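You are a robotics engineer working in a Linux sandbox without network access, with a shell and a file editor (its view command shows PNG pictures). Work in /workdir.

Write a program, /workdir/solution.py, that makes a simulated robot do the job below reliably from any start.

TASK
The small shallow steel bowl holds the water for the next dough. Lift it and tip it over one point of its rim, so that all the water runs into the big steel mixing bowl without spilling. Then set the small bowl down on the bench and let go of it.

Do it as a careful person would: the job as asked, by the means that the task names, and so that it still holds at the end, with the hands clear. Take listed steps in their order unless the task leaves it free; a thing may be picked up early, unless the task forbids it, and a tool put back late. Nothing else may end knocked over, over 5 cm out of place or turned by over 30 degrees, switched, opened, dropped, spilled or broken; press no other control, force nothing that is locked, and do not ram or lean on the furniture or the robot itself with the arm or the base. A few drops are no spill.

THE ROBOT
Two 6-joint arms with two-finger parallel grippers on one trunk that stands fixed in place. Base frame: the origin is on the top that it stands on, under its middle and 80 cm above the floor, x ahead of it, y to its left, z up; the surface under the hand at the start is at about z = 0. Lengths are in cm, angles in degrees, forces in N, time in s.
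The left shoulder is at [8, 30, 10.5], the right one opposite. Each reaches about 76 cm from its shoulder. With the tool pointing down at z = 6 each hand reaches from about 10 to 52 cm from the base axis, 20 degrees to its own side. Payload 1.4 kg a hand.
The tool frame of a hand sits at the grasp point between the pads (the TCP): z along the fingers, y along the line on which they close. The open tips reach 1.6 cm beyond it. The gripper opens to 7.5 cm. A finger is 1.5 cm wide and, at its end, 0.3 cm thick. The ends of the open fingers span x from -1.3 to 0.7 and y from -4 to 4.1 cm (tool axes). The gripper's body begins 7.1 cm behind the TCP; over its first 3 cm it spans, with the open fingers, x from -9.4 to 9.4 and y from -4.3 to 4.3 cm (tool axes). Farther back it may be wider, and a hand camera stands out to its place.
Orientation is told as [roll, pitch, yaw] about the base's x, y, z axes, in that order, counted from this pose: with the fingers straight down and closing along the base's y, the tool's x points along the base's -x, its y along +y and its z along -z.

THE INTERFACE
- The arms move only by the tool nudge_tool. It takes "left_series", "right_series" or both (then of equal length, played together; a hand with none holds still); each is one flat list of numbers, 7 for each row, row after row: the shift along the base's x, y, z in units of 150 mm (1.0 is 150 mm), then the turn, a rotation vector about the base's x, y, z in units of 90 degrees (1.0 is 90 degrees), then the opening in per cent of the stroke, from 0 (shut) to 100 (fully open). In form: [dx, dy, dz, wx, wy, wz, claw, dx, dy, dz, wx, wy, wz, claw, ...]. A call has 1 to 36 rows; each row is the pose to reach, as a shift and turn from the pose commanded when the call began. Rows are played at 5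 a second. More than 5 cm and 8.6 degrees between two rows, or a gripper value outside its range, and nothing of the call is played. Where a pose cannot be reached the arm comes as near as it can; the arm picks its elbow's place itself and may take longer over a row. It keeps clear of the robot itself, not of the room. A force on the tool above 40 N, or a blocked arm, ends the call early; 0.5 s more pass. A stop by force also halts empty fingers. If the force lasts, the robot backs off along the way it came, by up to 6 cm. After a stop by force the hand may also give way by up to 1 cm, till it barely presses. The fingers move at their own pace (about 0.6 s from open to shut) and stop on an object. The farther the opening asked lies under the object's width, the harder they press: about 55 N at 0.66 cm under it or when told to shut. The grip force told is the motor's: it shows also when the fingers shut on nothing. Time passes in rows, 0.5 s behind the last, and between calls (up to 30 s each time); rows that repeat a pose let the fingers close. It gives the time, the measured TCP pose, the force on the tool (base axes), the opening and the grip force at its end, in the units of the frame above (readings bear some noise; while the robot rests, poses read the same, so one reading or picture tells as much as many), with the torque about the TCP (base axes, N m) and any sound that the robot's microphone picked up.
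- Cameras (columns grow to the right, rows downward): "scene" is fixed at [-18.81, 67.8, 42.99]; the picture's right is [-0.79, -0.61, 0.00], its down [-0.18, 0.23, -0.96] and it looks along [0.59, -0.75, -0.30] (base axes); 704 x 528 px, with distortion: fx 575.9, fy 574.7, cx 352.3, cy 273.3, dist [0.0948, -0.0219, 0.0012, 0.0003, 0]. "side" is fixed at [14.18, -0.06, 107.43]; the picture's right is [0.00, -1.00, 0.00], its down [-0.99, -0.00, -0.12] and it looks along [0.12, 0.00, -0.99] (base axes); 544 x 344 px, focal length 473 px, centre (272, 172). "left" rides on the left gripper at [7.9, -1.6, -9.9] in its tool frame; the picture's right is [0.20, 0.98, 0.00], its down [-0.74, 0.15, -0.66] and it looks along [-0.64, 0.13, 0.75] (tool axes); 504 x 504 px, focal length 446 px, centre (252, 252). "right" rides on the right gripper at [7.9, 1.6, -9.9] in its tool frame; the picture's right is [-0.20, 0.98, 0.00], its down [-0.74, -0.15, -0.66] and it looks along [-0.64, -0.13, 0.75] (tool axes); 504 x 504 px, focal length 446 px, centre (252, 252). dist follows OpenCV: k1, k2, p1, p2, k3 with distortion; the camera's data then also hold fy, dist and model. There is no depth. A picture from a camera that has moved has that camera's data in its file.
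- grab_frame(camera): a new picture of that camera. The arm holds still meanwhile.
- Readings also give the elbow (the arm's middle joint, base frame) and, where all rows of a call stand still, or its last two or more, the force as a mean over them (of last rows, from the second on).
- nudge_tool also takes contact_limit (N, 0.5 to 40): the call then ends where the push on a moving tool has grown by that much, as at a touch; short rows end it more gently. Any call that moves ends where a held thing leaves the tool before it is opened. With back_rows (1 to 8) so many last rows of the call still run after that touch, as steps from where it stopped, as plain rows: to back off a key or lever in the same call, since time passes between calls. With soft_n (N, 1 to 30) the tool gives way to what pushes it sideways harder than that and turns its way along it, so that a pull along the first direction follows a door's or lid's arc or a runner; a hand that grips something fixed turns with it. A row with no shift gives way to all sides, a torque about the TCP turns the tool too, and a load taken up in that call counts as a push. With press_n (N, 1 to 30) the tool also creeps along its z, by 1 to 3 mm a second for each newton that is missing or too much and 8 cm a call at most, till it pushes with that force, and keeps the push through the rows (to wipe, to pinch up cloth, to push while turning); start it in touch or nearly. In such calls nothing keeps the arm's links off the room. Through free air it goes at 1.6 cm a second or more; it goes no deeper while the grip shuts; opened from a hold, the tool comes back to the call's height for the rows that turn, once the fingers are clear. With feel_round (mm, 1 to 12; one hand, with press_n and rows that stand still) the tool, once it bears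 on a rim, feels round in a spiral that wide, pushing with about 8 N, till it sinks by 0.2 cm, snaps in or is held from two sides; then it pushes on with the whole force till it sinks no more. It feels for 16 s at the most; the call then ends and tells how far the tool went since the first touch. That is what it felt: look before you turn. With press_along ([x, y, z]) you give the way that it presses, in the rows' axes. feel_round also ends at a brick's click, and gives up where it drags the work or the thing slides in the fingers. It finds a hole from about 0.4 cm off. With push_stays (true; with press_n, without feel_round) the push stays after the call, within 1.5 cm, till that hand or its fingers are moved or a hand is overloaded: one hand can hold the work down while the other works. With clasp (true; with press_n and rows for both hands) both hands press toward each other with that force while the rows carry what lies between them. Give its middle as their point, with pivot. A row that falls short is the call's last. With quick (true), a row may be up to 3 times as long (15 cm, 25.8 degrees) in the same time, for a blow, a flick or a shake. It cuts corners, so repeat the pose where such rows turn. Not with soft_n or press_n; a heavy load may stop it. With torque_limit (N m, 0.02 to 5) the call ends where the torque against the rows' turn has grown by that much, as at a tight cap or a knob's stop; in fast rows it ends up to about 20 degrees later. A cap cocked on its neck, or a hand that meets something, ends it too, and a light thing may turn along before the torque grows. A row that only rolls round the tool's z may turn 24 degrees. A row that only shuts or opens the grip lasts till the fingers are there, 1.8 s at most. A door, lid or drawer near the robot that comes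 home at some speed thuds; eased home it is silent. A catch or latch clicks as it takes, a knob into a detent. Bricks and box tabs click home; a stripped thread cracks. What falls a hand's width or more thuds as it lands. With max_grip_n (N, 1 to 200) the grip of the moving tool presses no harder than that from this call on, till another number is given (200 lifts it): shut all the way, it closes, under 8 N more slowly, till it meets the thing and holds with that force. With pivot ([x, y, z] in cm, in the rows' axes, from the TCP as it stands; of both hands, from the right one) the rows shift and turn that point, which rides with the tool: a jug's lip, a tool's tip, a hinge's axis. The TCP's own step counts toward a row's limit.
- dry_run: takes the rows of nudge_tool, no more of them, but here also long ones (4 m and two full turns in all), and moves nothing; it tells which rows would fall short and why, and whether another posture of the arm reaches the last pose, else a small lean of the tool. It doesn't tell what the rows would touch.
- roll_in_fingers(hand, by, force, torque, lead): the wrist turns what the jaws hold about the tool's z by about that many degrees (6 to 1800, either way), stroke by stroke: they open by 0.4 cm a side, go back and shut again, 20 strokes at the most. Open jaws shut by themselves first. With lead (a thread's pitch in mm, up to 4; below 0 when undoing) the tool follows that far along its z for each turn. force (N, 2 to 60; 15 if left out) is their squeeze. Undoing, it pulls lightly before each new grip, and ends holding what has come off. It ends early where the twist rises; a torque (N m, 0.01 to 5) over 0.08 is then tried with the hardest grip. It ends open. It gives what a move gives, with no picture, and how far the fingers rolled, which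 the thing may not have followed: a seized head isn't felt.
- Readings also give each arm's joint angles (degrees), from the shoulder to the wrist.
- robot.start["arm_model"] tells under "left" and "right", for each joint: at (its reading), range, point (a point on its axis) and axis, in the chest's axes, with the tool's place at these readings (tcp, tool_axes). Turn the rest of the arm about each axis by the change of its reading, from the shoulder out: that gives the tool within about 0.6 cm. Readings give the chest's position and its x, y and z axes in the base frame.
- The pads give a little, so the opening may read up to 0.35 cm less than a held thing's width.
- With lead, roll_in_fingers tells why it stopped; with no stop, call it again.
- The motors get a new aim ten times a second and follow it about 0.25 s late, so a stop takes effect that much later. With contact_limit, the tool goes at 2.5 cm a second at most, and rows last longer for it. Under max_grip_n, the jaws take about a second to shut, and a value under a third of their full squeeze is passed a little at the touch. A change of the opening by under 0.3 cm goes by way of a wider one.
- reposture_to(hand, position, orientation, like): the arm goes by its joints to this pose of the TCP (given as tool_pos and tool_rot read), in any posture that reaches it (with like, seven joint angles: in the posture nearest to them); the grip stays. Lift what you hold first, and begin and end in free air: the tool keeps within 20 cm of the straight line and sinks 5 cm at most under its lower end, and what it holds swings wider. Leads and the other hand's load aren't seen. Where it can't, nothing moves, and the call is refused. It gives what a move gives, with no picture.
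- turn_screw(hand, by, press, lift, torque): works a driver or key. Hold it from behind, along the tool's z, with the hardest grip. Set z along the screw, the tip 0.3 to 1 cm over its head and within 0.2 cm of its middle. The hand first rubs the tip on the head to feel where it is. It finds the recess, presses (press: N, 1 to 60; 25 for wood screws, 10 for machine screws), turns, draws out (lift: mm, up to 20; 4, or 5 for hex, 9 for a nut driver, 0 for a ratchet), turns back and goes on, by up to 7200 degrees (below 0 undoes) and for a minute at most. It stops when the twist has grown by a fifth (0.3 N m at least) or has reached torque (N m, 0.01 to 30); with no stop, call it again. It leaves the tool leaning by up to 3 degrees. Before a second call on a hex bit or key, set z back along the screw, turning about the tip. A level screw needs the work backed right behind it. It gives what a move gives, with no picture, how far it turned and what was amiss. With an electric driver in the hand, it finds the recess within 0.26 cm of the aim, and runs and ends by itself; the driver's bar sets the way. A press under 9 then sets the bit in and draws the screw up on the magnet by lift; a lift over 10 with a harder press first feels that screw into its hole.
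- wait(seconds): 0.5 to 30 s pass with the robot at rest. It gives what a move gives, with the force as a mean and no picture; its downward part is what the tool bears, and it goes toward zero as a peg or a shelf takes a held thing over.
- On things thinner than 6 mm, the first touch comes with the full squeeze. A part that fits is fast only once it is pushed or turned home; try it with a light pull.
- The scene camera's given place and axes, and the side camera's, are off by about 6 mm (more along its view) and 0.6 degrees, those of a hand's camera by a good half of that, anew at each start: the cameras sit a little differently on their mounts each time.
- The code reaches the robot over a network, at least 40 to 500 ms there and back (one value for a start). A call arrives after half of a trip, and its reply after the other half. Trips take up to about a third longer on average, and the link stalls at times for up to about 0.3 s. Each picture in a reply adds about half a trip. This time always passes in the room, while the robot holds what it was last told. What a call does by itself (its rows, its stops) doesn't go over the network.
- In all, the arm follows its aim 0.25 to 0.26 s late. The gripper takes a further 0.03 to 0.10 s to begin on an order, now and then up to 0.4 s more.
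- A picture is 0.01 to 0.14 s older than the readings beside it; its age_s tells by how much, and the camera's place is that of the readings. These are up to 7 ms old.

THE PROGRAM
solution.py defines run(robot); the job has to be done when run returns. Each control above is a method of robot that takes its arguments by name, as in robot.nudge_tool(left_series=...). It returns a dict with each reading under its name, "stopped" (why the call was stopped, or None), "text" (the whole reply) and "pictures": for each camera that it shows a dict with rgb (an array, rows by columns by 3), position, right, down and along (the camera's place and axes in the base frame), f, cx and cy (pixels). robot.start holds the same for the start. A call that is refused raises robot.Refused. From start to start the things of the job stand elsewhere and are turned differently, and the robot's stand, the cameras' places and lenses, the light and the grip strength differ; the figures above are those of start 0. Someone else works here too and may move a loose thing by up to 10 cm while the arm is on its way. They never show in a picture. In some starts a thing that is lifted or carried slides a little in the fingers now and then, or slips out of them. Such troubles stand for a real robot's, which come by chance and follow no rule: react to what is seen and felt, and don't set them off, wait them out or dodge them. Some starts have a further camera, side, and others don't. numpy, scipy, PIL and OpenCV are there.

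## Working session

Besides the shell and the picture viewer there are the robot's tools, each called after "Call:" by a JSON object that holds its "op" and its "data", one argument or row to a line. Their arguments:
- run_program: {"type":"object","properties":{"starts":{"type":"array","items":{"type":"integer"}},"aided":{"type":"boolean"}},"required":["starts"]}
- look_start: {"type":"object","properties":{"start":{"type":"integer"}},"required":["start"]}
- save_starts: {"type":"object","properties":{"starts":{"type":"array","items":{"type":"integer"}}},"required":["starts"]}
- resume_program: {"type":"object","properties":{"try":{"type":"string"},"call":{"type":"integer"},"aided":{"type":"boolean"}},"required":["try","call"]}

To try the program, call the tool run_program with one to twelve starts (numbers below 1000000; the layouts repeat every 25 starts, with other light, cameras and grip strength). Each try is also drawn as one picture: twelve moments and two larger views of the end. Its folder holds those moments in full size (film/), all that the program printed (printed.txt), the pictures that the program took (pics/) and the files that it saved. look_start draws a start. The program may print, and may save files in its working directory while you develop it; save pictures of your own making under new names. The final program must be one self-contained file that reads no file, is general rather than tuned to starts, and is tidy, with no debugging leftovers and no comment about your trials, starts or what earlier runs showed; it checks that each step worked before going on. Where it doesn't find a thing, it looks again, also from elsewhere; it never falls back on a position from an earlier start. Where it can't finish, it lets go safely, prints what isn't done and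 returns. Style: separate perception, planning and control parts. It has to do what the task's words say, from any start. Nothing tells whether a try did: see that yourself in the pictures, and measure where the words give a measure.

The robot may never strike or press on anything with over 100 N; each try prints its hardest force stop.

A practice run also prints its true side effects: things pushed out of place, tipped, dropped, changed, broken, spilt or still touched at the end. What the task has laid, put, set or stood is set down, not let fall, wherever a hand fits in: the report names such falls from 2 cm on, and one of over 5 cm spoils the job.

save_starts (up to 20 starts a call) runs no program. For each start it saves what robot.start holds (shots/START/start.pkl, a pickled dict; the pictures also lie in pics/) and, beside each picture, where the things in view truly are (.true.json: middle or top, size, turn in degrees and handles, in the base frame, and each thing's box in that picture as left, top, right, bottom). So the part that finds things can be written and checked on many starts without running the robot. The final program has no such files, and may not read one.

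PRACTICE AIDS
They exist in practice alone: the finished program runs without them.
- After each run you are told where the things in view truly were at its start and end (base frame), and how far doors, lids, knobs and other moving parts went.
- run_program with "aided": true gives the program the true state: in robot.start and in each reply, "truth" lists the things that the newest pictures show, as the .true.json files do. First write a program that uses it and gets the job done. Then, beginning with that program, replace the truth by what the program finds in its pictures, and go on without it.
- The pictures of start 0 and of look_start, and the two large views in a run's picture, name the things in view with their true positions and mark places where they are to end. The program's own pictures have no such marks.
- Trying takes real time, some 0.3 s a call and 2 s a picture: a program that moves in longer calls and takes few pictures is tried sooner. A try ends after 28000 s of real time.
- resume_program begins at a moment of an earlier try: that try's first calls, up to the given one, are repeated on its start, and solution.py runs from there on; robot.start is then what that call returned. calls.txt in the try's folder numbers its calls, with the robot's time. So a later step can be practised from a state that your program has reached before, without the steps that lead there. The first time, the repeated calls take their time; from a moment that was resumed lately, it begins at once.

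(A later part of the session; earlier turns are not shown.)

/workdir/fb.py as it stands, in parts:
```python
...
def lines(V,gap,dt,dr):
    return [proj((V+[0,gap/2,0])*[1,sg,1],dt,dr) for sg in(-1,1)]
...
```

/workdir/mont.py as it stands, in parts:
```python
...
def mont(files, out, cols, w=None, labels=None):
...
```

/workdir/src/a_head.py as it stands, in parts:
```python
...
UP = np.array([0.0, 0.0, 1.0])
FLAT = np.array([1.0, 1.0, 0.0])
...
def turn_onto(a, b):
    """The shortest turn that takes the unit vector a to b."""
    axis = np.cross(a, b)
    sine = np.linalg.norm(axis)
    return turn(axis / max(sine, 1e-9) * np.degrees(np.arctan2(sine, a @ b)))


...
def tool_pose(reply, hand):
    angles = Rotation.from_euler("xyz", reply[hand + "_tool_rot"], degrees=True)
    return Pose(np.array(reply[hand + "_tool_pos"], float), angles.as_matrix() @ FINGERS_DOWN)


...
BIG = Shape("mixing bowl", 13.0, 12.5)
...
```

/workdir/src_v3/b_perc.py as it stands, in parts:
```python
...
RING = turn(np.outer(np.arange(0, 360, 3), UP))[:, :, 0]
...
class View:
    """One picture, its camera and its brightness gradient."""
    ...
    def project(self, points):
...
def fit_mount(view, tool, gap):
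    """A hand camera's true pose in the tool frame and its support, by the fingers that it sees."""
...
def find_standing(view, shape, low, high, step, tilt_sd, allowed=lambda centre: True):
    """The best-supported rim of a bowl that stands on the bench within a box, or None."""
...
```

Call:
{"op": "run_program", "data": {
  "starts": [11,15,19,25,26,27,28,29,30,31,32,33],
  "aided": true
}}

```text
start 11: the program ran to its end; ended at 108 s after 46 calls; force stops 0; side effects: none; picture: runs/012_start11/film.png
truly, at the start (base frame, cm): small steel bowl middle [25.6, 31.3, 2.1], turned 126.0 degrees; steel mixing bowl middle [36.8, -7.7, 6.3], turned 53.0 degrees; open bag of flour middle [53.0, -43.0, 9.4], turned -98.0 degrees; sunflower oil bottle middle [59.0, 35.0, 13.7], turned -80.0 degrees; sponge middle [21.0, -37.0, 1.6]; lid middle [59.0, 35.0, 26.8], turned -80.0 degrees; dial middle [19.0, 55.0, 4.8], turned to 0.0 degrees (shut 0.0, open 355.0); kitchen timer middle [19.0, 55.0, 1.7], turned -90.0 degrees
truly, at the end (base frame, cm): small steel bowl middle [25.7, 31.6, 2.1], turned 120.0 degrees; steel mixing bowl middle [36.8, -7.7, 6.3], turned 53.0 degrees; sponge middle [21.0, -37.0, 1.6]; open bag of flour middle [53.0, -43.0, 9.4], turned -98.0 degrees; lid middle [59.0, 35.0, 26.8], turned -80.0 degrees; sunflower oil bottle middle [59.0, 35.0, 13.7], turned -80.0 degrees; bread bags box middle [41.0, 62.0, 12.0], turned -94.0 degrees; dial middle [19.0, 55.0, 4.8], turned to 0.0 degrees (shut 0.0, open 355.0); kitchen timer middle [19.0, 55.0, 1.7], turned -90.0 degrees
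truly, parts that move: dial turns from 0 (shut) to 355 (open) degrees: 0 at the start, 0 to 0 on the way, 0 at the end
Done: poured, set down and let go.

start 15: the program ran to its end; ended at 365 s after 137 calls; force stops 0; side effects: none; picture: runs/012_start15/film.png
truly, at the start (base frame, cm): small steel bowl middle [29.7, 16.9, 2.1], turned 134.0 degrees; steel mixing bowl middle [27.0, -14.2, 6.3], turned -93.0 degrees; open bag of flour middle [53.0, -43.0, 9.4], turned -98.0 degrees; sunflower oil bottle middle [59.0, 35.0, 13.7], turned -80.0 degrees; sponge middle [21.0, -37.0, 1.6]; lid middle [59.0, 35.0, 26.8], turned -80.0 degrees; bread bags box middle [41.0, 62.0, 12.0], turned -94.0 degrees; dial middle [19.0, 55.0, 4.8], turned to 0.0 degrees (shut 0.0, open 355.0); kitchen timer middle [19.0, 55.0, 1.7], turned -90.0 degrees
truly, at the end (base frame, cm): small steel bowl middle [29.7, 16.9, 2.1], turned 134.0 degrees; steel mixing bowl middle [27.0, -14.2, 6.3], turned -93.0 degrees; sponge middle [21.0, -37.0, 1.6]; lid middle [59.0, 35.0, 26.8], turned -80.0 degrees; open bag of flour middle [53.0, -43.0, 9.4], turned -98.0 degrees; sunflower oil bottle middle [59.0, 35.0, 13.7], turned -80.0 degrees; bread bags box middle [41.0, 62.0, 12.0], turned -94.0 degrees; dial middle [19.0, 55.0, 4.8], turned to 0.0 degrees (shut 0.0, open 355.0); kitchen timer middle [19.0, 55.0, 1.7], turned -90.0 degrees
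truly, parts that move: dial turns from 0 (shut) to 355 (open) degrees: 0 at the start, 0 to 0 on the way, 0 at the end
Trouble: the mixing bowl is not to be seen standing on the bench.
Trouble: the mixing bowl is not to be seen standing on the bench.
Trouble: the mixing bowl is not to be seen standing on the bench.
Trouble: the mixing bowl is not to be seen standing on the bench.
Trouble: the mixing bowl is not to be seen standing on the bench.
Trouble: the mixing bowl is not to be seen standing on the bench.
Trouble: the mixing bowl is not to be seen standing on the bench.
Trouble: the mixing bowl is not to be seen standing on the bench.
Trouble: the mixing bowl is not to be seen standing on the bench.
Trouble: the mixing bowl is not to be seen standing on the bench.
Not done: pouring the water into the mixing bowl; setting the emptied small bowl down on the bench.

start 19: the program ran to its end; ended at 158 s after 72 calls; force stops 0; side effects: none; picture: runs/012_start19/film.png
truly, at the start (base frame, cm): small steel bowl middle [24.0, 41.6, 2.1], turned -148.0 degrees; steel mixing bowl middle [26.6, 0.0, 6.3], turned -62.0 degrees; dial middle [19.0, 65.0, 4.8], turned to 0.0 degrees (shut 0.0, open 355.0); kitchen timer middle [19.0, 65.0, 1.7], turned -90.0 degrees; open bag of flour middle [53.0, -33.0, 9.4], turned -98.0 degrees; sponge middle [21.0, -27.0, 1.6]; bread bags box middle [41.0, 72.0, 12.0], turned -94.0 degrees; sunflower oil bottle middle [59.0, 45.0, 13.7], turned -80.0 degrees
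truly, at the end (base frame, cm): small steel bowl middle [24.0, 42.4, 2.1], turned -152.0 degrees; steel mixing bowl middle [26.6, 0.0, 6.3], turned -62.0 degrees; open bag of flour middle [53.0, -33.0, 9.4], turned -98.0 degrees; sponge middle [21.0, -27.0, 1.6]; lid middle [59.0, 45.0, 26.8], turned -80.0 degrees; sunflower oil bottle middle [59.0, 45.0, 13.7], turned -80.0 degrees
truly, parts that move: dial turns from 0 (shut) to 355 (open) degrees: 0 at the start, 0 to 0 on the way, 0 at the end
Trouble: the small bowl has slid too far down the fingers.
Done: poured, set down and let go.

start 25: the program ran to its end; ended at 97 s after 42 calls; force stops 0; side effects: none; picture: runs/012_start25/film.png
truly, at the start (base frame, cm): small steel bowl middle [25.1, 23.5, 2.1], turned 38.0 degrees; steel mixing bowl middle [36.7, -7.1, 6.3], turned -143.0 degrees; open bag of flour middle [53.0, -43.0, 9.4], turned -98.0 degrees; sunflower oil bottle middle [59.0, 35.0, 13.7], turned -80.0 degrees; sponge middle [21.0, -37.0, 1.6]; lid middle [59.0, 35.0, 26.8], turned -80.0 degrees; bread bags box middle [41.0, 62.0, 12.0], turned -94.0 degrees; dial middle [19.0, 55.0, 4.8], turned to 0.0 degrees (shut 0.0, open 355.0)
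truly, at the end (base frame, cm): small steel bowl middle [25.4, 23.6, 2.1], turned 34.0 degrees; steel mixing bowl middle [36.7, -7.1, 6.3], turned -143.0 degrees; sponge middle [21.0, -37.0, 1.6]; open bag of flour middle [53.0, -43.0, 9.4], turned -98.0 degrees; lid middle [59.0, 35.0, 26.8], turned -80.0 degrees; sunflower oil bottle middle [59.0, 35.0, 13.7], turned -80.0 degrees; bread bags box middle [41.0, 62.0, 12.0], turned -94.0 degrees
truly, parts that move: dial turns from 0 (shut) to 355 (open) degrees: 0 at the start, 0 to 0 on the way, 0 at the end
Done: poured, set down and let go.

start 26: the program ran to its end; ended at 130 s after 53 calls; force stops 0; side effects: none; picture: runs/012_start26/film.png
truly, at the start (base frame, cm): small steel bowl middle [38.3, 33.4, 2.1], turned 146.0 degrees; steel mixing bowl middle [22.6, 1.0, 6.3], turned -72.0 degrees; open bag of flour middle [53.0, -33.0, 9.4], turned -98.0 degrees; sponge middle [21.0, -27.0, 1.6]; sunflower oil bottle middle [59.0, 45.0, 13.7], turned -80.0 degrees; dial middle [19.0, 65.0, 4.8], turned to 0.0 degrees (shut 0.0, open 355.0); bread bags box middle [41.0, 72.0, 12.0], turned -94.0 degrees; kitchen timer middle [19.0, 65.0, 1.7], turned -90.0 degrees
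truly, at the end (base frame, cm): small steel bowl middle [39.2, 33.5, 2.1], turned 151.0 degrees; steel mixing bowl middle [22.6, 1.0, 6.3], turned -72.0 degrees; open bag of flour middle [53.0, -33.0, 9.4], turned -98.0 degrees; sponge middle [21.0, -27.0, 1.6]; sunflower oil bottle middle [59.0, 45.0, 13.7], turned -80.0 degrees
truly, parts that move: dial turns from 0 (shut) to 355 (open) degrees: 0 at the start, 0 to 0 on the way, 0 at the end
Done: poured, set down and let go.

start 27: the program ran to its end; ended at 110 s after 50 calls; force stops 0; side effects: none; picture: runs/012_start27/film.png
truly, at the start (base frame, cm): small steel bowl middle [20.3, 18.5, 2.1], turned -14.0 degrees; steel mixing bowl middle [31.0, -15.2, 6.3], turned 160.0 degrees; sunflower oil bottle middle [59.0, 30.0, 13.7], turned -80.0 degrees; open bag of flour middle [53.0, -48.0, 9.4], turned -98.0 degrees; lid middle [59.0, 30.0, 26.8], turned -80.0 degrees; sponge middle [21.0, -42.0, 1.6]; bread bags box middle [41.0, 57.0, 12.0], turned -94.0 degrees; dial middle [19.0, 50.0, 4.8], turned to 0.0 degrees (shut 0.0, open 355.0); kitchen timer middle [19.0, 50.0, 1.7], turned -90.0 degrees
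truly, at the end (base frame, cm): small steel bowl middle [20.3, 18.4, 2.1], turned -16.0 degrees; steel mixing bowl middle [31.0, -15.2, 6.3], turned 160.0 degrees; sponge middle [21.0, -42.0, 1.6]; lid middle [59.0, 30.0, 26.8], turned -80.0 degrees; open bag of flour middle [53.0, -48.0, 9.4], turned -98.0 degrees; sunflower oil bottle middle [59.0, 30.0, 13.7], turned -80.0 degrees; bread bags box middle [41.0, 57.0, 12.0], turned -94.0 degrees; dial middle [19.0, 50.0, 4.8], turned to 0.0 degrees (shut 0.0, open 355.0); kitchen timer middle [19.0, 50.0, 1.7], turned -90.0 degrees
truly, parts that move: dial turns from 0 (shut) to 355 (open) degrees: 0 at the start, 0 to 0 on the way, 0 at the end
Done: poured, set down and let go.

start 28: the program ran to its end; ended at 99 s after 47 calls; force stops 0; side effects: none; picture: runs/012_start28/film.png
truly, at the start (base frame, cm): small steel bowl middle [30.6, 29.1, 2.1], turned 13.0 degrees; steel mixing bowl middle [27.5, -7.0, 6.3], turned 151.0 degrees; open bag of flour middle [53.0, -43.0, 9.4], turned -98.0 degrees; sunflower oil bottle middle [59.0, 35.0, 13.7], turned -80.0 degrees; sponge middle [21.0, -37.0, 1.6]; lid middle [59.0, 35.0, 26.8], turned -80.0 degrees; bread bags box middle [41.0, 62.0, 12.0], turned -94.0 degrees; dial middle [19.0, 55.0, 4.8], turned to 0.0 degrees (shut 0.0, open 355.0); kitchen timer middle [19.0, 55.0, 1.7], turned -90.0 degrees
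truly, at the end (base frame, cm): small steel bowl middle [30.7, 29.3, 2.1], turned 12.0 degrees; steel mixing bowl middle [27.5, -7.0, 6.3], turned 151.0 degrees; sponge middle [21.0, -37.0, 1.6]; open bag of flour middle [53.0, -43.0, 9.4], turned -98.0 degrees; lid middle [59.0, 35.0, 26.8], turned -80.0 degrees; sunflower oil bottle middle [59.0, 35.0, 13.7], turned -80.0 degrees; bread bags box middle [41.0, 62.0, 12.0], turned -94.0 degrees; dial middle [19.0, 55.0, 4.8], turned to 0.0 degrees (shut 0.0, open 355.0); kitchen timer middle [19.0, 55.0, 1.7], turned -90.0 degrees
truly, parts that move: dial turns from 0 (shut) to 355 (open) degrees: 0 at the start, 0 to 0 on the way, 0 at the end
Done: poured, set down and let go.

start 29: the program ran to its end; ended at 99 s after 47 calls; force stops 0; side effects: none; picture: runs/012_start29/film.png
truly, at the start (base frame, cm): small steel bowl middle [35.0, 24.9, 2.1], turned -130.0 degrees; steel mixing bowl middle [30.4, -16.0, 6.3], turned -163.0 degrees; sunflower oil bottle middle [59.0, 30.0, 13.7], turned -80.0 degrees; open bag of flour middle [53.0, -48.0, 9.4], turned -98.0 degrees; lid middle [59.0, 30.0, 26.8], turned -80.0 degrees; sponge middle [21.0, -42.0, 1.6]; bread bags box middle [41.0, 57.0, 12.0], turned -94.0 degrees; dial middle [19.0, 50.0, 4.8], turned to 0.0 degrees (shut 0.0, open 355.0)
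truly, at the end (base frame, cm): small steel bowl middle [35.3, 24.7, 2.1], turned -133.0 degrees; steel mixing bowl middle [30.4, -16.0, 6.3], turned -163.0 degrees; lid middle [59.0, 30.0, 26.8], turned -80.0 degrees; sponge middle [21.0, -42.0, 1.6]; open bag of flour middle [53.0, -48.0, 9.4], turned -98.0 degrees; sunflower oil bottle middle [59.0, 30.0, 13.7], turned -80.0 degrees; bread bags box middle [41.0, 57.0, 12.0], turned -94.0 degrees
truly, parts that move: dial turns from 0 (shut) to 355 (open) degrees: 0 at the start, 0 to 0 on the way, 0 at the end
Done: poured, set down and let go.

start 30: the program ran to its end; ended at 86 s after 44 calls; force stops 0; side effects: none; picture: runs/012_start30/film.png
truly, at the start (base frame, cm): small steel bowl middle [35.0, 29.0, 2.1], turned 19.0 degrees; steel mixing bowl middle [29.4, -5.1, 6.3], turned 22.0 degrees; open bag of flour middle [53.0, -38.0, 9.4], turned -98.0 degrees; sunflower oil bottle middle [59.0, 40.0, 13.7], turned -80.0 degrees; sponge middle [21.0, -32.0, 1.6]; bread bags box middle [41.0, 67.0, 12.0], turned -94.0 degrees; dial middle [19.0, 60.0, 4.8], turned to 0.0 degrees (shut 0.0, open 355.0); kitchen timer middle [19.0, 60.0, 1.7], turned -90.0 degrees
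truly, at the end (base frame, cm): small steel bowl middle [35.3, 29.1, 2.1], turned 20.0 degrees; steel mixing bowl middle [29.4, -5.1, 6.3], turned 22.0 degrees; sponge middle [21.0, -32.0, 1.6]; open bag of flour middle [53.0, -38.0, 9.4], turned -98.0 degrees; sunflower oil bottle middle [59.0, 40.0, 13.7], turned -80.0 degrees; bread bags box middle [41.0, 67.0, 12.0], turned -94.0 degrees; dial middle [19.0, 60.0, 4.8], turned to 0.0 degrees (shut 0.0, open 355.0)
truly, parts that move: dial turns from 0 (shut) to 355 (open) degrees: 0 at the start, 0 to 0 on the way, 0 at the end
Done: poured, set down and let go.

start 31: the program ran to its end; ended at 151 s after 58 calls; force stops 0; side effects: none; picture: runs/012_start31/film.png
truly, at the start (base frame, cm): small steel bowl middle [27.4, 21.5, 2.1], turned -115.0 degrees; steel mixing bowl middle [22.4, -5.9, 6.3], turned -97.0 degrees; open bag of flour middle [53.0, -43.0, 9.4], turned -98.0 degrees; sunflower oil bottle middle [59.0, 35.0, 13.7], turned -80.0 degrees; sponge middle [21.0, -37.0, 1.6]; bread bags box middle [41.0, 62.0, 12.0], turned -94.0 degrees; dial middle [19.0, 55.0, 4.8], turned to 0.0 degrees (shut 0.0, open 355.0)
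truly, at the end (base frame, cm): small steel bowl middle [27.6, 21.6, 2.1], turned -115.0 degrees; steel mixing bowl middle [22.4, -5.9, 6.3], turned -97.0 degrees; sponge middle [21.0, -37.0, 1.6]; open bag of flour middle [53.0, -43.0, 9.4], turned -98.0 degrees; sunflower oil bottle middle [59.0, 35.0, 13.7], turned -80.0 degrees; bread bags box middle [41.0, 62.0, 12.0], turned -94.0 degrees
truly, parts that move: dial turns from 0 (shut) to 355 (open) degrees: 0 at the start, 0 to 0 on the way, 0 at the end
Trouble: the small bowl is no longer where it was seen.
Done: poured, set down and let go.

start 32: the program ran to its end; ended at 100 s after 45 calls; force stops 0; side effects: none; picture: runs/012_start32/film.png
truly, at the start (base frame, cm): small steel bowl middle [21.6, 24.9, 2.1], turned -54.0 degrees; steel mixing bowl middle [25.4, -6.9, 6.3], turned -160.0 degrees; open bag of flour middle [53.0, -43.0, 9.4], turned -98.0 degrees; sunflower oil bottle middle [59.0, 35.0, 13.7], turned -80.0 degrees; sponge middle [21.0, -37.0, 1.6]; lid middle [59.0, 35.0, 26.8], turned -80.0 degrees; bread bags box middle [41.0, 62.0, 12.0], turned -94.0 degrees
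truly, at the end (base frame, cm): small steel bowl middle [22.0, 25.0, 2.1], turned -57.0 degrees; steel mixing bowl middle [25.4, -6.9, 6.3], turned -160.0 degrees; sponge middle [21.0, -37.0, 1.6]; lid middle [59.0, 35.0, 26.8], turned -80.0 degrees; open bag of flour middle [53.0, -43.0, 9.4], turned -98.0 degrees; sunflower oil bottle middle [59.0, 35.0, 13.7], turned -80.0 degrees; bread bags box middle [41.0, 62.0, 12.0], turned -94.0 degrees
Done: poured, set down and let go.

start 33: the program ran to its end; ended at 101 s after 47 calls; force stops 0; side effects: none; picture: runs/012_start33/film.png
truly, at the start (base frame, cm): small steel bowl middle [31.5, 25.8, 2.1], turned -52.0 degrees; steel mixing bowl middle [34.4, -0.4, 6.3], turned 154.0 degrees; open bag of flour middle [53.0, -43.0, 9.4], turned -98.0 degrees; sunflower oil bottle middle [59.0, 35.0, 13.7], turned -80.0 degrees; sponge middle [21.0, -37.0, 1.6]; lid middle [59.0, 35.0, 26.8], turned -80.0 degrees; bread bags box middle [41.0, 62.0, 12.0], turned -94.0 degrees; dial middle [19.0, 55.0, 4.8], turned to 0.0 degrees (shut 0.0, open 355.0)
truly, at the end (base frame, cm): small steel bowl middle [31.7, 25.7, 2.1], turned -50.0 degrees; steel mixing bowl middle [34.4, -0.4, 6.3], turned 154.0 degrees; sponge middle [21.0, -37.0, 1.6]; open bag of flour middle [53.0, -43.0, 9.4], turned -98.0 degrees; lid middle [59.0, 35.0, 26.8], turned -80.0 degrees; sunflower oil bottle middle [59.0, 35.0, 13.7], turned -80.0 degrees; bread bags box middle [41.0, 62.0, 12.0], turned -94.0 degrees
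truly, parts that move: dial turns from 0 (shut) to 355 (open) degrees: 0 at the start, 0 to 0 on the way, 0 at the end
Done: poured, set down and let go.
```

```bash
cd /workdir; python3 sm.py runs/012* | cut -c1-700 | grep -v '^ *$' | grep -v Done | awk '!/mixing bowl is not to be/' | awk 'NR<4 || !/^ *survey scene mixing/' | head -60; head -30 runs/012_start15/dbg.txt | cut -c1-150
```

```text
== runs/012_start11
surscemix:0.30(12.3,40.5) stamixbow:0.75(0.5,0.6) surscesma:0.88(-0.6,0.0) stasmabow:1.00(-0.3,0.2) G(-1,30) stasmabow:0.65(-0.0,0.2) nea:0.68 nea:0.56 [#22 t54 g0.47 s0.37 dn-0.2 pv-0 sg1 T2] [#24 t58 g0.47 s0.28 dn-0.2 pv-0 sg1 T2] [#25 t58 g0.47 s0.3 dn-0.2 pv-0 sg1 T2] [#28 t66 g0.45 s0.33 dn-0.1 pv-0 sg3 T3] surscemix:0.36(1.8,-2.8) und:0.22(0.4,0.0) [#33 t78 g0.41 s0.45 dn-0.1 pv-1 sg3 T97] [#36 t88 g0.35 s0.44 dn-0.1 pv2 sg3 T3] [#38 t91 g0.35 s0.52 dn-0.1 pv3 sg3 T0] stasmabow:0.77(0.2,0.3) 
== runs/012_start15
surscemix:0.40(0.5,1.8) stamixbow:0.26(2.9,-4.7) stamixbow:0.36(0.7,-4.1) stamixbow:0.17(31.5,41.1) stamixbow:0.21(29.2,55.6) 
 surscemix:0.40(0.5,1.9) stamixbow:0.27(2.8,-4.4) stamixbow:0.36(0.6,-4.1) stamixbow:0.16(14.3,38.9) stamixbow:0.23(28.1,55.2) 
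 surscemix:0.42(0.6,1.6) stamixbow:0.28(3.1,-4.8) stamixbow:0.40(0.9,-4.1) stamixbow:0.16(14.4,39.2) stamixbow:0.22(28.4,55.2) 
 surscemix:0.44(0.5,1.7) stamixbow:0.26(2.7,-4.6) stamixbow:0.37(0.8,-4.1) stamixbow:0.16(14.3,38.9) stamixbow:0.21(28.2,55.1) 
 surscemix:0.42(0.4,2.0) stamixbow:0.27(3.1,-4.7) stamixbow:0.38(1.0,-4.2) stamixbow:0.17(14.4,39.1) stamixbow:0.23(28.7,55.4) 
 surscemix:0.42(0.6,1.4) stamixbow:0.28(2.9,-4.7) stamixbow:0.38(0.9,-4.0) stamixbow:0.14(14.0,39.0) stamixbow:0.23(28.0,55.2) 
 surscemix:0.41(0.4,1.9) stamixbow:0.25(2.8,-4.6) stamixbow:0.37(0.9,-4.0) stamixbow:0.17(12.5,37.8) stamixbow:0.22(28.1,55.2) 
 surscemix:0.41(0.6,1.7) stamixbow:0.28(3.0,-4.7) stamixbow:0.38(0.7,-4.0) stamixbow:0.19(32.0,41.3) stamixbow:0.22(27.9,55.3) 
 surscemix:0.39(0.4,1.9) stamixbow:0.29(3.1,-4.7) stamixbow:0.36(0.8,-4.1) stamixbow:0.16(32.8,35.8) stamixbow:0.20(28.5,55.4) 
 surscemix:0.38(0.7,1.5) stamixbow:0.28(2.9,-4.7) stamixbow:0.39(0.7,-4.1) stamixbow:0.16(17.0,40.4) stamixbow:0.23(28.4,55.4) 
 Not done: pouring the water into the mixing bowl; setting the emptied small bowl down on the bench. @365
== runs/012_start19
surscemix:0.65(-1.1,0.1) stamixbow:0.74(-0.7,-0.8) surscesma:1.00(-1.2,0.1) G(-1,30) stasmabow:0.72(-0.5,-0.5) nea:0.64 nea:0.55 nea:0.57 nea:0.57 [#23 t48 g0.25 s0.55 dn0.7 pv2 sg1 T2] [#25 t52 g0.25 s0.58 dn1.3 pv2 sg1 T2] 
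 Trouble: the small bowl has slid too far down the fingers. @52
 [#27 t56 g0.25 s0.57 dn1.2 pv2 sg1 T0] surscemix:0.62(-1.0,0.0) stamixbow:0.79(0.2,-0.4) surscesma:1.00(-1.2,0.1) G(-1,30) stasmabow:0.74(-0.2,-0.2) nea:0.65 nea:0.57 nea:0.57 [#48 t105 g0.41 s0.5 dn-0.1 pv-1 sg1 T1] [#50 t109 g0.33 s0.54 dn0.3 pv2 sg2 T2] [#53 t116 g0.26 s0.29 dn0.3 pv4 sg-1 T3] [#54 t116 g0.26 s0.28 dn0.3 pv4 sg-1 T3] surscemix:0.59(-1.0,-0.0) und:0.18(0.7,-0.8) [#59 t128 g0.24 s0.54 dn0.8 pv1 sg1 T98] [#62 t138 g0.2 s0.58 dn1.3 pv1 sg1 T2] [#64 t142 g0.2 s0.61 dn1.2 pv2 sg1 T0] stasmabow:0.72(-0.2,-0.2) 
== runs/012_start25
surscemix:0.88(0.6,0.9) stamixbow:0.55(1.0,0.4) surscesma:1.00(-0.0,1.0) G(-1,30) stasmabow:0.84(0.6,0.8) nea:0.68 nea:0.56 [#19 t46 g0.44 s0.36 dn-0.2 pv-0 sg1 T1] [#21 t51 g0.44 s0.45 dn-0.1 pv-0 sg2 T3] [#24 t56 g0.44 s0.35 dn-0.1 pv0 sg1 T2] surscemix:0.62(0.6,0.8) und:0.21(0.6,-0.2) [#29 t68 g0.42 s0.41 dn0.0 pv-0 sg2 T95] [#32 t77 g0.42 s0.33 dn-0.2 pv0 sg0 T3] [#34 t81 g0.42 s0.42 dn-0.1 pv-0 sg2 T3] stasmabow:0.76(0.6,0.6) 
== runs/012_start26
surscemix:0.62(-0.4,0.9) stamixbow:0.43(1.3,-3.5) stamixbow:0.40(0.5,-2.5) stamixbow:0.60(-1.3,-1.5) surscesma:1.00(-0.7,0.9) G(1,30) stasmabow:0.73(0.4,0.7) nea:0.54 nea:0.55 nea:0.55 [#27 t70 g0.43 s0.25 dn-0.4 pv1 sg-2 T2] [#28 t70 g0.43 s0.28 dn-0.4 pv0 sg-2 T2] [#30 t75 g0.43 s0.45 dn-0.1 pv1 sg1 T1] [#33 t81 g0.43 s0.49 dn-0.1 pv1 sg1 T1] surscemix:0.59(-0.2,0.6) und:0.19(0.2,-0.9) [#38 t95 g0.4 s0.43 dn-0.3 pv3 sg0 T96] [#41 t105 g0.4 s0.29 dn-0.3 pv1 sg-2 T1] [#42 t105 g0.4 s0.29 dn-0.3 pv0 sg-2 T1] [#44 t110 g0.4 s0.26 dn-0.3 pv1 sg-2 T2] [#45 t110 g0.4 s0.27 dn-0.3 pv1 sg-2 T2] stasmabow:0.71(0.2,0.2) 
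== runs/012_start27
surscemix:0.88(-0.8,0.8) stamixbow:0.30(-3.4,4.8) stamixbow:0.32(-3.1,1.2) stamixbow:0.59(-2.1,0.7) surscesma:1.00(-0.6,1.4) G(-1,30) stasmabow:0.77(0.1,1.0) nea:0.68 nea:0.57 nea:0.57 [#27 t63 g0.4 s0.48 dn-0.1 pv-1 sg-0 T1] [#29 t66 g0.4 s0.42 dn-0.1 pv-1 sg-0 T2] [#32 t71 g0.4 s0.42 dn-0.1 pv-1 sg-0 T4] surscemix:0.57(-0.8,0.8) und:0.18(0.7,-0.2) [#37 t82 g0.33 s0.49 dn-0.1 pv-1 sg0 T97] [#40 t91 g0.33 s0.44 dn-0.1 pv-1 sg-0 T2] [#42 t94 g0.33 s0.49 dn-0.1 pv-1 sg-0 T0] stasmabow:0.68(0.3,0.9) 
== runs/012_start28
surscemix:0.53(-1.5,4.5) stamixbow:0.84(0.7,0.7) surscesma:1.00(0.5,1.3) stasmabow:1.00(0.2,-0.2) G(-1,30) stasmabow:0.76(0.0,0.3) nea:0.68 nea:0.57 nea:0.58 [#24 t52 g0.45 s0.47 dn-0.1 pv-1 sg2 T3] [#26 t55 g0.45 s0.42 dn-0.1 pv-3 sg2 T2] [#29 t61 g0.45 s0.39 dn-0.1 pv-1 sg2 T1] surscemix:0.56(-0.3,2.8) und:0.19(1.1,0.1) [#34 t72 g0.46 s0.44 dn-0.1 pv-1 sg2 T97] [#37 t81 g0.45 s0.35 dn-0.1 pv-1 sg2 T1] [#39 t84 g0.45 s0.46 dn-0.1 pv-1 sg2 T0] stasmabow:0.76(0.3,0.5) 
== runs/012_start29
surscemix:0.46(-0.5,1.1) stamixbow:0.46(3.7,-2.8) stamixbow:0.57(0.6,-1.1) surscesma:1.00(0.1,-0.1) G(-1,30) stasmabow:0.80(0.3,-0.5) nea:0.69 nea:0.54 nea:0.53 [#24 t51 g0.4 s0.41 dn-0.0 pv-1 sg1 T1] [#26 t55 g0.4 s0.43 dn-0.0 pv-1 sg1 T1] [#29 t61 g0.4 s0.43 dn-0.0 pv-1 sg1 T1] surscemix:0.64(0.4,-0.1) und:0.20(-1.3,-1.9) [#34 t72 g0.36 s0.52 dn0.1 pv-1 sg1 T98] [#37 t81 g0.32 s0.38 dn0.0 pv-2 sg1 T1] [#39 t84 g0.32 s0.44 dn-0.0 pv-1 sg1 T1] stasmabow:0.79(-0.1,-0.0) 
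== runs/012_start30
surscemix:0.89(-0.3,0.5) stamixbow:0.59(-0.2,-0.5) surscesma:1.00(-0.5,0.6) G(-1,30) stasmabow:0.82(0.2,0.1) nea:0.65 nea:0.55 nea:0.57 [#21 t41 g0.43 s0.48 dn-0.2 pv-1 sg1 T2] [#23 t44 g0.43 s0.43 dn-0.2 pv-2 sg1 T0] [#26 t50 g0.43 s0.38 dn-0.2 pv-1 sg-0 T0] surscemix:0.46(-0.4,0.7) und:0.19(-0.1,-0.5) [#31 t60 g0.43 s0.4 dn-0.1 pv-1 sg1 T98] [#34 t70 g0.43 s0.34 dn-0.3 pv-2 sg-1 T0] [#36 t72 g0.43 s0.45 dn-0.1 pv-1 sg1 T2] stasmabow:0.76(0.0,0.1) 
== runs/012_start31
surscemix:0.76(-0.8,0.4) stamixbow:0.48(0.5,-1.7) stamixbow:0.53(-0.2,-1.2) surscesma:1.00(-0.8,0.3) G(-1,30) stasmabow:0.54(0.8,-1.2) nea:0.35 
 Trouble: the small bowl is no longer where it was seen. @44
 surscemix:0.76(-0.8,0.4) stamixbow:0.52(0.2,-3.3) surscesma:1.00(-0.8,0.3) G(-1,30) stasmabow:0.77(-0.1,-0.5) nea:0.65 nea:0.57 nea:0.58 [#35 t92 g0.47 s0.5 dn-0.1 pv-1 sg1 T1] [#37 t97 g0.47 s0.46 dn-0.1 pv-1 sg1 T3] [#40 t104 g0.47 s0.48 dn-0.1 pv-1 sg0 T4] surscemix:0.72(-0.7,0.3) und:0.14(-0.7,-2.1) [#45 t117 g0.39 s0.48 dn-0.1 pv-0 sg1 T100] [#48 t127 g0.39 s0.44 dn-0.1 pv-1 sg1 T2] [#50 t132 g0.39 s0.52 dn-0.1 pv-0 sg1 T0] stasmabow:0.72(-0.2,-0.4) 
== runs/012_start32
surscemix:0.48(-1.6,2.3) stamixbow:0.45(1.5,-1.4) stamixbow:0.57(0.2,-2.2) surscesma:0.83(-0.4,0.5) G(-1,30) stasmabow:0.76(0.1,-0.7) nea:0.64 nea:0.56 [#22 t51 g0.41 s0.47 dn-0.1 pv-2 sg-0 T1] [#24 t55 g0.41 s0.4 dn-0.1 pv-2 sg-0 T3] [#27 t60 g0.26 s0.47 dn0.1 pv2 sg1 T3] surscemix:0.54(-0.2,0.2) und:0.13(-0.3,-1.0) [#32 t71 g0.24 s0.5 dn0.1 pv2 sg2 T100] [#35 t80 g0.22 s0.49 dn0.1 pv5 sg2 T3] [#37 t84 g0.22 s0.4 dn0.1 pv6 sg1 T2] stasmabow:0.82(-0.3,-0.5) 
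== runs/012_start33
surscemix:0.65(-1.0,0.7) stamixbow:0.88(0.8,0.9) surscesma:1.00(-0.4,0.6) G(1,30) stasmabow:0.68(-0.3,-0.2) nea:0.57 nea:0.55 nea:0.54 [#22 t51 g0.44 s0.52 dn-0.1 pv0 sg0 T1] [#24 t54 g0.44 s0.27 dn2.0 pv-0 sg-2 T0] [#25 t54 g0.44 s0.43 dn-0.2 pv0 sg-0 T0] [#28 t60 g0.44 s0.37 dn-0.1 pv-0 sg0 T1] surscemix:0.64(-0.2,0.1) und:0.17(0.2,0.1) [#33 t72 g0.39 s0.38 dn-0.2 pv1 sg-1 T101] [#36 t80 g0.39 s0.27 dn-0.3 pv0 sg-2 T3] [#37 t80 g0.39 s0.29 dn-0.3 pv0 sg-2 T3] [#39 t84 g0.4 s0.53 dn-0.1 pv0 sg0 T1] stasmabow:0.69(0.1,-0.2) 
      [1 t1] [39.99, 29.68, 11.28] gap 7.5 F [-1.0, 0.2, -0.2]  
      [2 t4] [39.99, 29.68, 11.28] gap 7.5 F [-0.4, -0.5, -0.4]  
      [3 t6] [39.99, 29.68, 11.28] gap 7.5 F [-0.4, 0.1, -0.1]  
      [4 t9] [35.88, 29.96, 32.85] gap 5.3 F [-1.1, 0.4, -2.5]  
      [5 pic left] [('small', [29.7, 16.9, 2.1], 0), ('steel', [27.0, -14.2, 6.3], 0)]
  mount [ 7.52 -1.7  -9.25] 0.94
      [6 pic scene] [('small', [29.7, 16.9, 2.1], 0), ('steel', [27.0, -14.2, 6.3], 0)]
  survey scene mixing bowl rim [ 27.48 -12.38  12.63] [-0. -0.  1.] 0.40
      [7 t14] [14.0, 7.22, 23.4] gap 7.51 F [1.6, -0.6, -1.3]  
      [8 pic left] [('small', [29.7, 16.9, 2.1], 0), ('steel', [27.0, -14.2, 6.3], 0)]
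  standing mixing bowl rim [ 29.95 -18.86  12.82] [-0.08 -0.02  1.  ] 0.26
      [9 t19] [35.83, 30.04, 32.89] gap 7.51 F [0.8, -1.1, 3.4]  
      [10 t24] [6.84, 2.3, 29.31] gap 7.51 F [0.2, 0.0, 0.9]  
      [11 pic left] [('small', [29.7, 16.9, 2.1], 0), ('steel', [27.0, -14.2, 6.3], 0)]
  standing mixing bowl rim [ 27.73 -18.26  12.95] [-0.03 -0.04  1.  ] 0.36
      [12 t29] [35.73, 30.08, 32.77] gap 7.51 F [-0.1, -1.1, -0.9]  
      [13 t33] [25.07, 9.72, 26.86] gap 7.51 F [0.7, -0.1, 0.4]  
      [14 pic left] [('small', [29.7, 16.9, 2.1], 0), ('steel', [27.0, -14.2, 6.3], 0)]
  standing mixing bowl rim [58.46 26.93 12.81] [ 0.03 -0.01  1.  ] 0.17
      [15 t37] [35.64, 29.96, 32.77] gap 7.51 F [-0.2, -0.4, 1.5]  
      [16 t41] [32.55, 22.08, 26.97] gap 7.51 F [1.0, 0.0, 1.5]  
      [17 pic left] [('small', [29.7, 16.9, 2.1], 0), ('steel', [27.0, -14.2, 6.3], 0)]
  standing mixing bowl rim [56.2  41.38 12.33] [0.01 0.01 1.  ] 0.21
      [18 t45] [35.78, 29.84, 32.75] gap 7.51 F [-0.8, -1.1, -1.8]  
Trouble: the mixing bowl is not to be seen standing on the bench.
      [19 pic scene] [('small', [29.7, 16.9, 2.1], 0), ('steel', [27.0, -14.2, 6.3], 0)]
  survey scene mixing bowl rim [ 27.47 -12.33  12.64] [-0. -0.  1.] 0.40
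      [20 t50] [13.85, 7.25, 23.41] gap 7.51 F [-0.1, -0.3, 2.7]  
      [21 pic left] [('small', [29.7, 16.9, 2.1], 0), ('steel', [27.0, -14.2, 6.3], 0)]
  standing mixing bowl rim [ 29.8  -18.65  12.92] [-0.07 -0.02  1.  ] 0.27
```

```bash
cd /workdir; cat th3.py; cat > tv.py <<'E'
import sys,pickle,re,cv2,numpy as np
from mont import mont
src=open('src/a_head.py').read()+open('src/b_perc.py').read()
def DBG(*a): pass
exec(src)
def cases(run,what='standing mixing'):
    log=pickle.load(open(run+'/log.pkl','rb'));lines=open(run+'/dbg.txt').read().split('\n')
    mount=None
    for k,l in enumerate(lines):
        m=re.match(r'\s+\[(\d+) pic left',l)
        if not m: continue
        i=int(m.group(1));name,kw,o,last=log[i-1]
        if lines[k+1].strip().startswith('mount'):
            mount,_=fit_mount(View(o['pictures']['left']),tool_pose(last,'left'),last['left_finger_gap'])
        if lines[k+1].strip().startswith(what):
            v=View(o['pictures']['left']);v.pose=tool_pose(last,'left')@mount
            tr={t['name'][:5]:t for t in o.get('truth',[]) if 'bowl' in t['name']}
            yield i,v,tr,lines[k+1],tool_pose(last,'left')
if __name__=='__main__':
    ims=[];lab=[]
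    for a in sys.argv[1:]:
        run,n=a.split(':')
        for i,v,tr,l,tool in list(cases(run))[:int(n)]:
            im=cv2.cvtColor(np.asarray(v.camera['rgb'],np.uint8),cv2.COLOR_RGB2BGR).copy()
            c=np.array(tr['steel']['centre'])*FLAT+12.5*UP
            for p in v.project(c+13*RING[::2]): cv2.circle(im,tuple(map(int,p)),1,(0,255,0),-1)
            rim=find_standing(v,BIG,c-18,c+18,0.8,3.0)
            if rim:
                for p in v.project(rim.centre+13*RING[::2]@turn_onto(UP,rim.axis).T): cv2.circle(im,tuple(map(int,p)),1,(0,0,255),-1)
            ims.append(im);lab.append('%s #%d %.2f'%(run[-7:],i,rim.support if rim else 0))
    mont(ims,'v/a.png',4,460,labels=lab)
E
python3 tv.py runs/012_start15:2 runs/012_start26:3 runs/012_start27:3 runs/012_start29:2 runs/012_start31:2 runs/012_start25:1 runs/012_start30:1 runs/012_start28:1 runs/012_start33:1
```

```text
import pickle,time,glob,sys,re
from mont import mont
def DBG(*a): pass
exec(open('src/a_head.py').read()+open('src/b_perc.py').read()+open('src/c_plan.py').read())
np.set_printoptions(precision=2,suppress=True,linewidth=200)
def held_pics(run):
    """(index, view in tool frame, grip, reply, last)"""
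    txt=open(run+'/printed.txt').read().split('\n')
    grips={};g=None
    for l in txt:
        m=re.search(r'Grip\(side=(-?\d), lean=([\d.]+)',l)
        if m: g=Grip(int(m.group(1)),float(m.group(2)))
        m=re.search(r'\[(\d+) pic left',l)
        if m: grips[int(m.group(1))]=g
    mount=None
    for i,(n,kw,o,last) in enumerate(pickle.load(open(run+'/log.pkl','rb')),1):
        if n=='grab_frame' and kw['camera']=='left':
            v=View(o['pictures']['left'])
            if mount is None:
                m,s=fit_mount(v,tool_pose(last,'left'),last['left_finger_gap'])
                if s>=0.7: mount=m
            elif last['left_finger_gap']<1.5:
                v.pose=mount
                yield i,v,grips[i],o,last
if __name__=='__main__':
    ims=[];lab=[]
    for run in sys.argv[1:]:
        for i,v,g,o,last in held_pics(run):
            meant=g.hold().inverse();t=time.time()
            b,sup=find_held(v,meant)
            D=meant.inverse()@b
            tr=[(t['centre'],t['tilt']) for t in o.get('truth',[]) if 'small' in t['name']]
            print(run[5:],i,round(sup,2),'shift',WALL.T@(D.at(PINCH)-PINCH),'rot',WALL.T@rotvec_of(D.R),'|',tr,'gap',last['left_finger_gap'],round(time.time()-t,2))
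            im=np.ascontiguousarray(o['pictures']['left']['rgb'][:,:,::-1])
            for q in bowl_outlines(v,b).reshape(-1,2): cv2.circle(im,tuple(((q-0.5)*16).astype(int)),16,(0,0,255),-1,cv2.LINE_AA,4)
            ims.append(im[:360]);lab.append(run[9:]+' %d %.2f'%(i,sup))
    mont(ims,'v/a.png',5,380,labels=lab)
```

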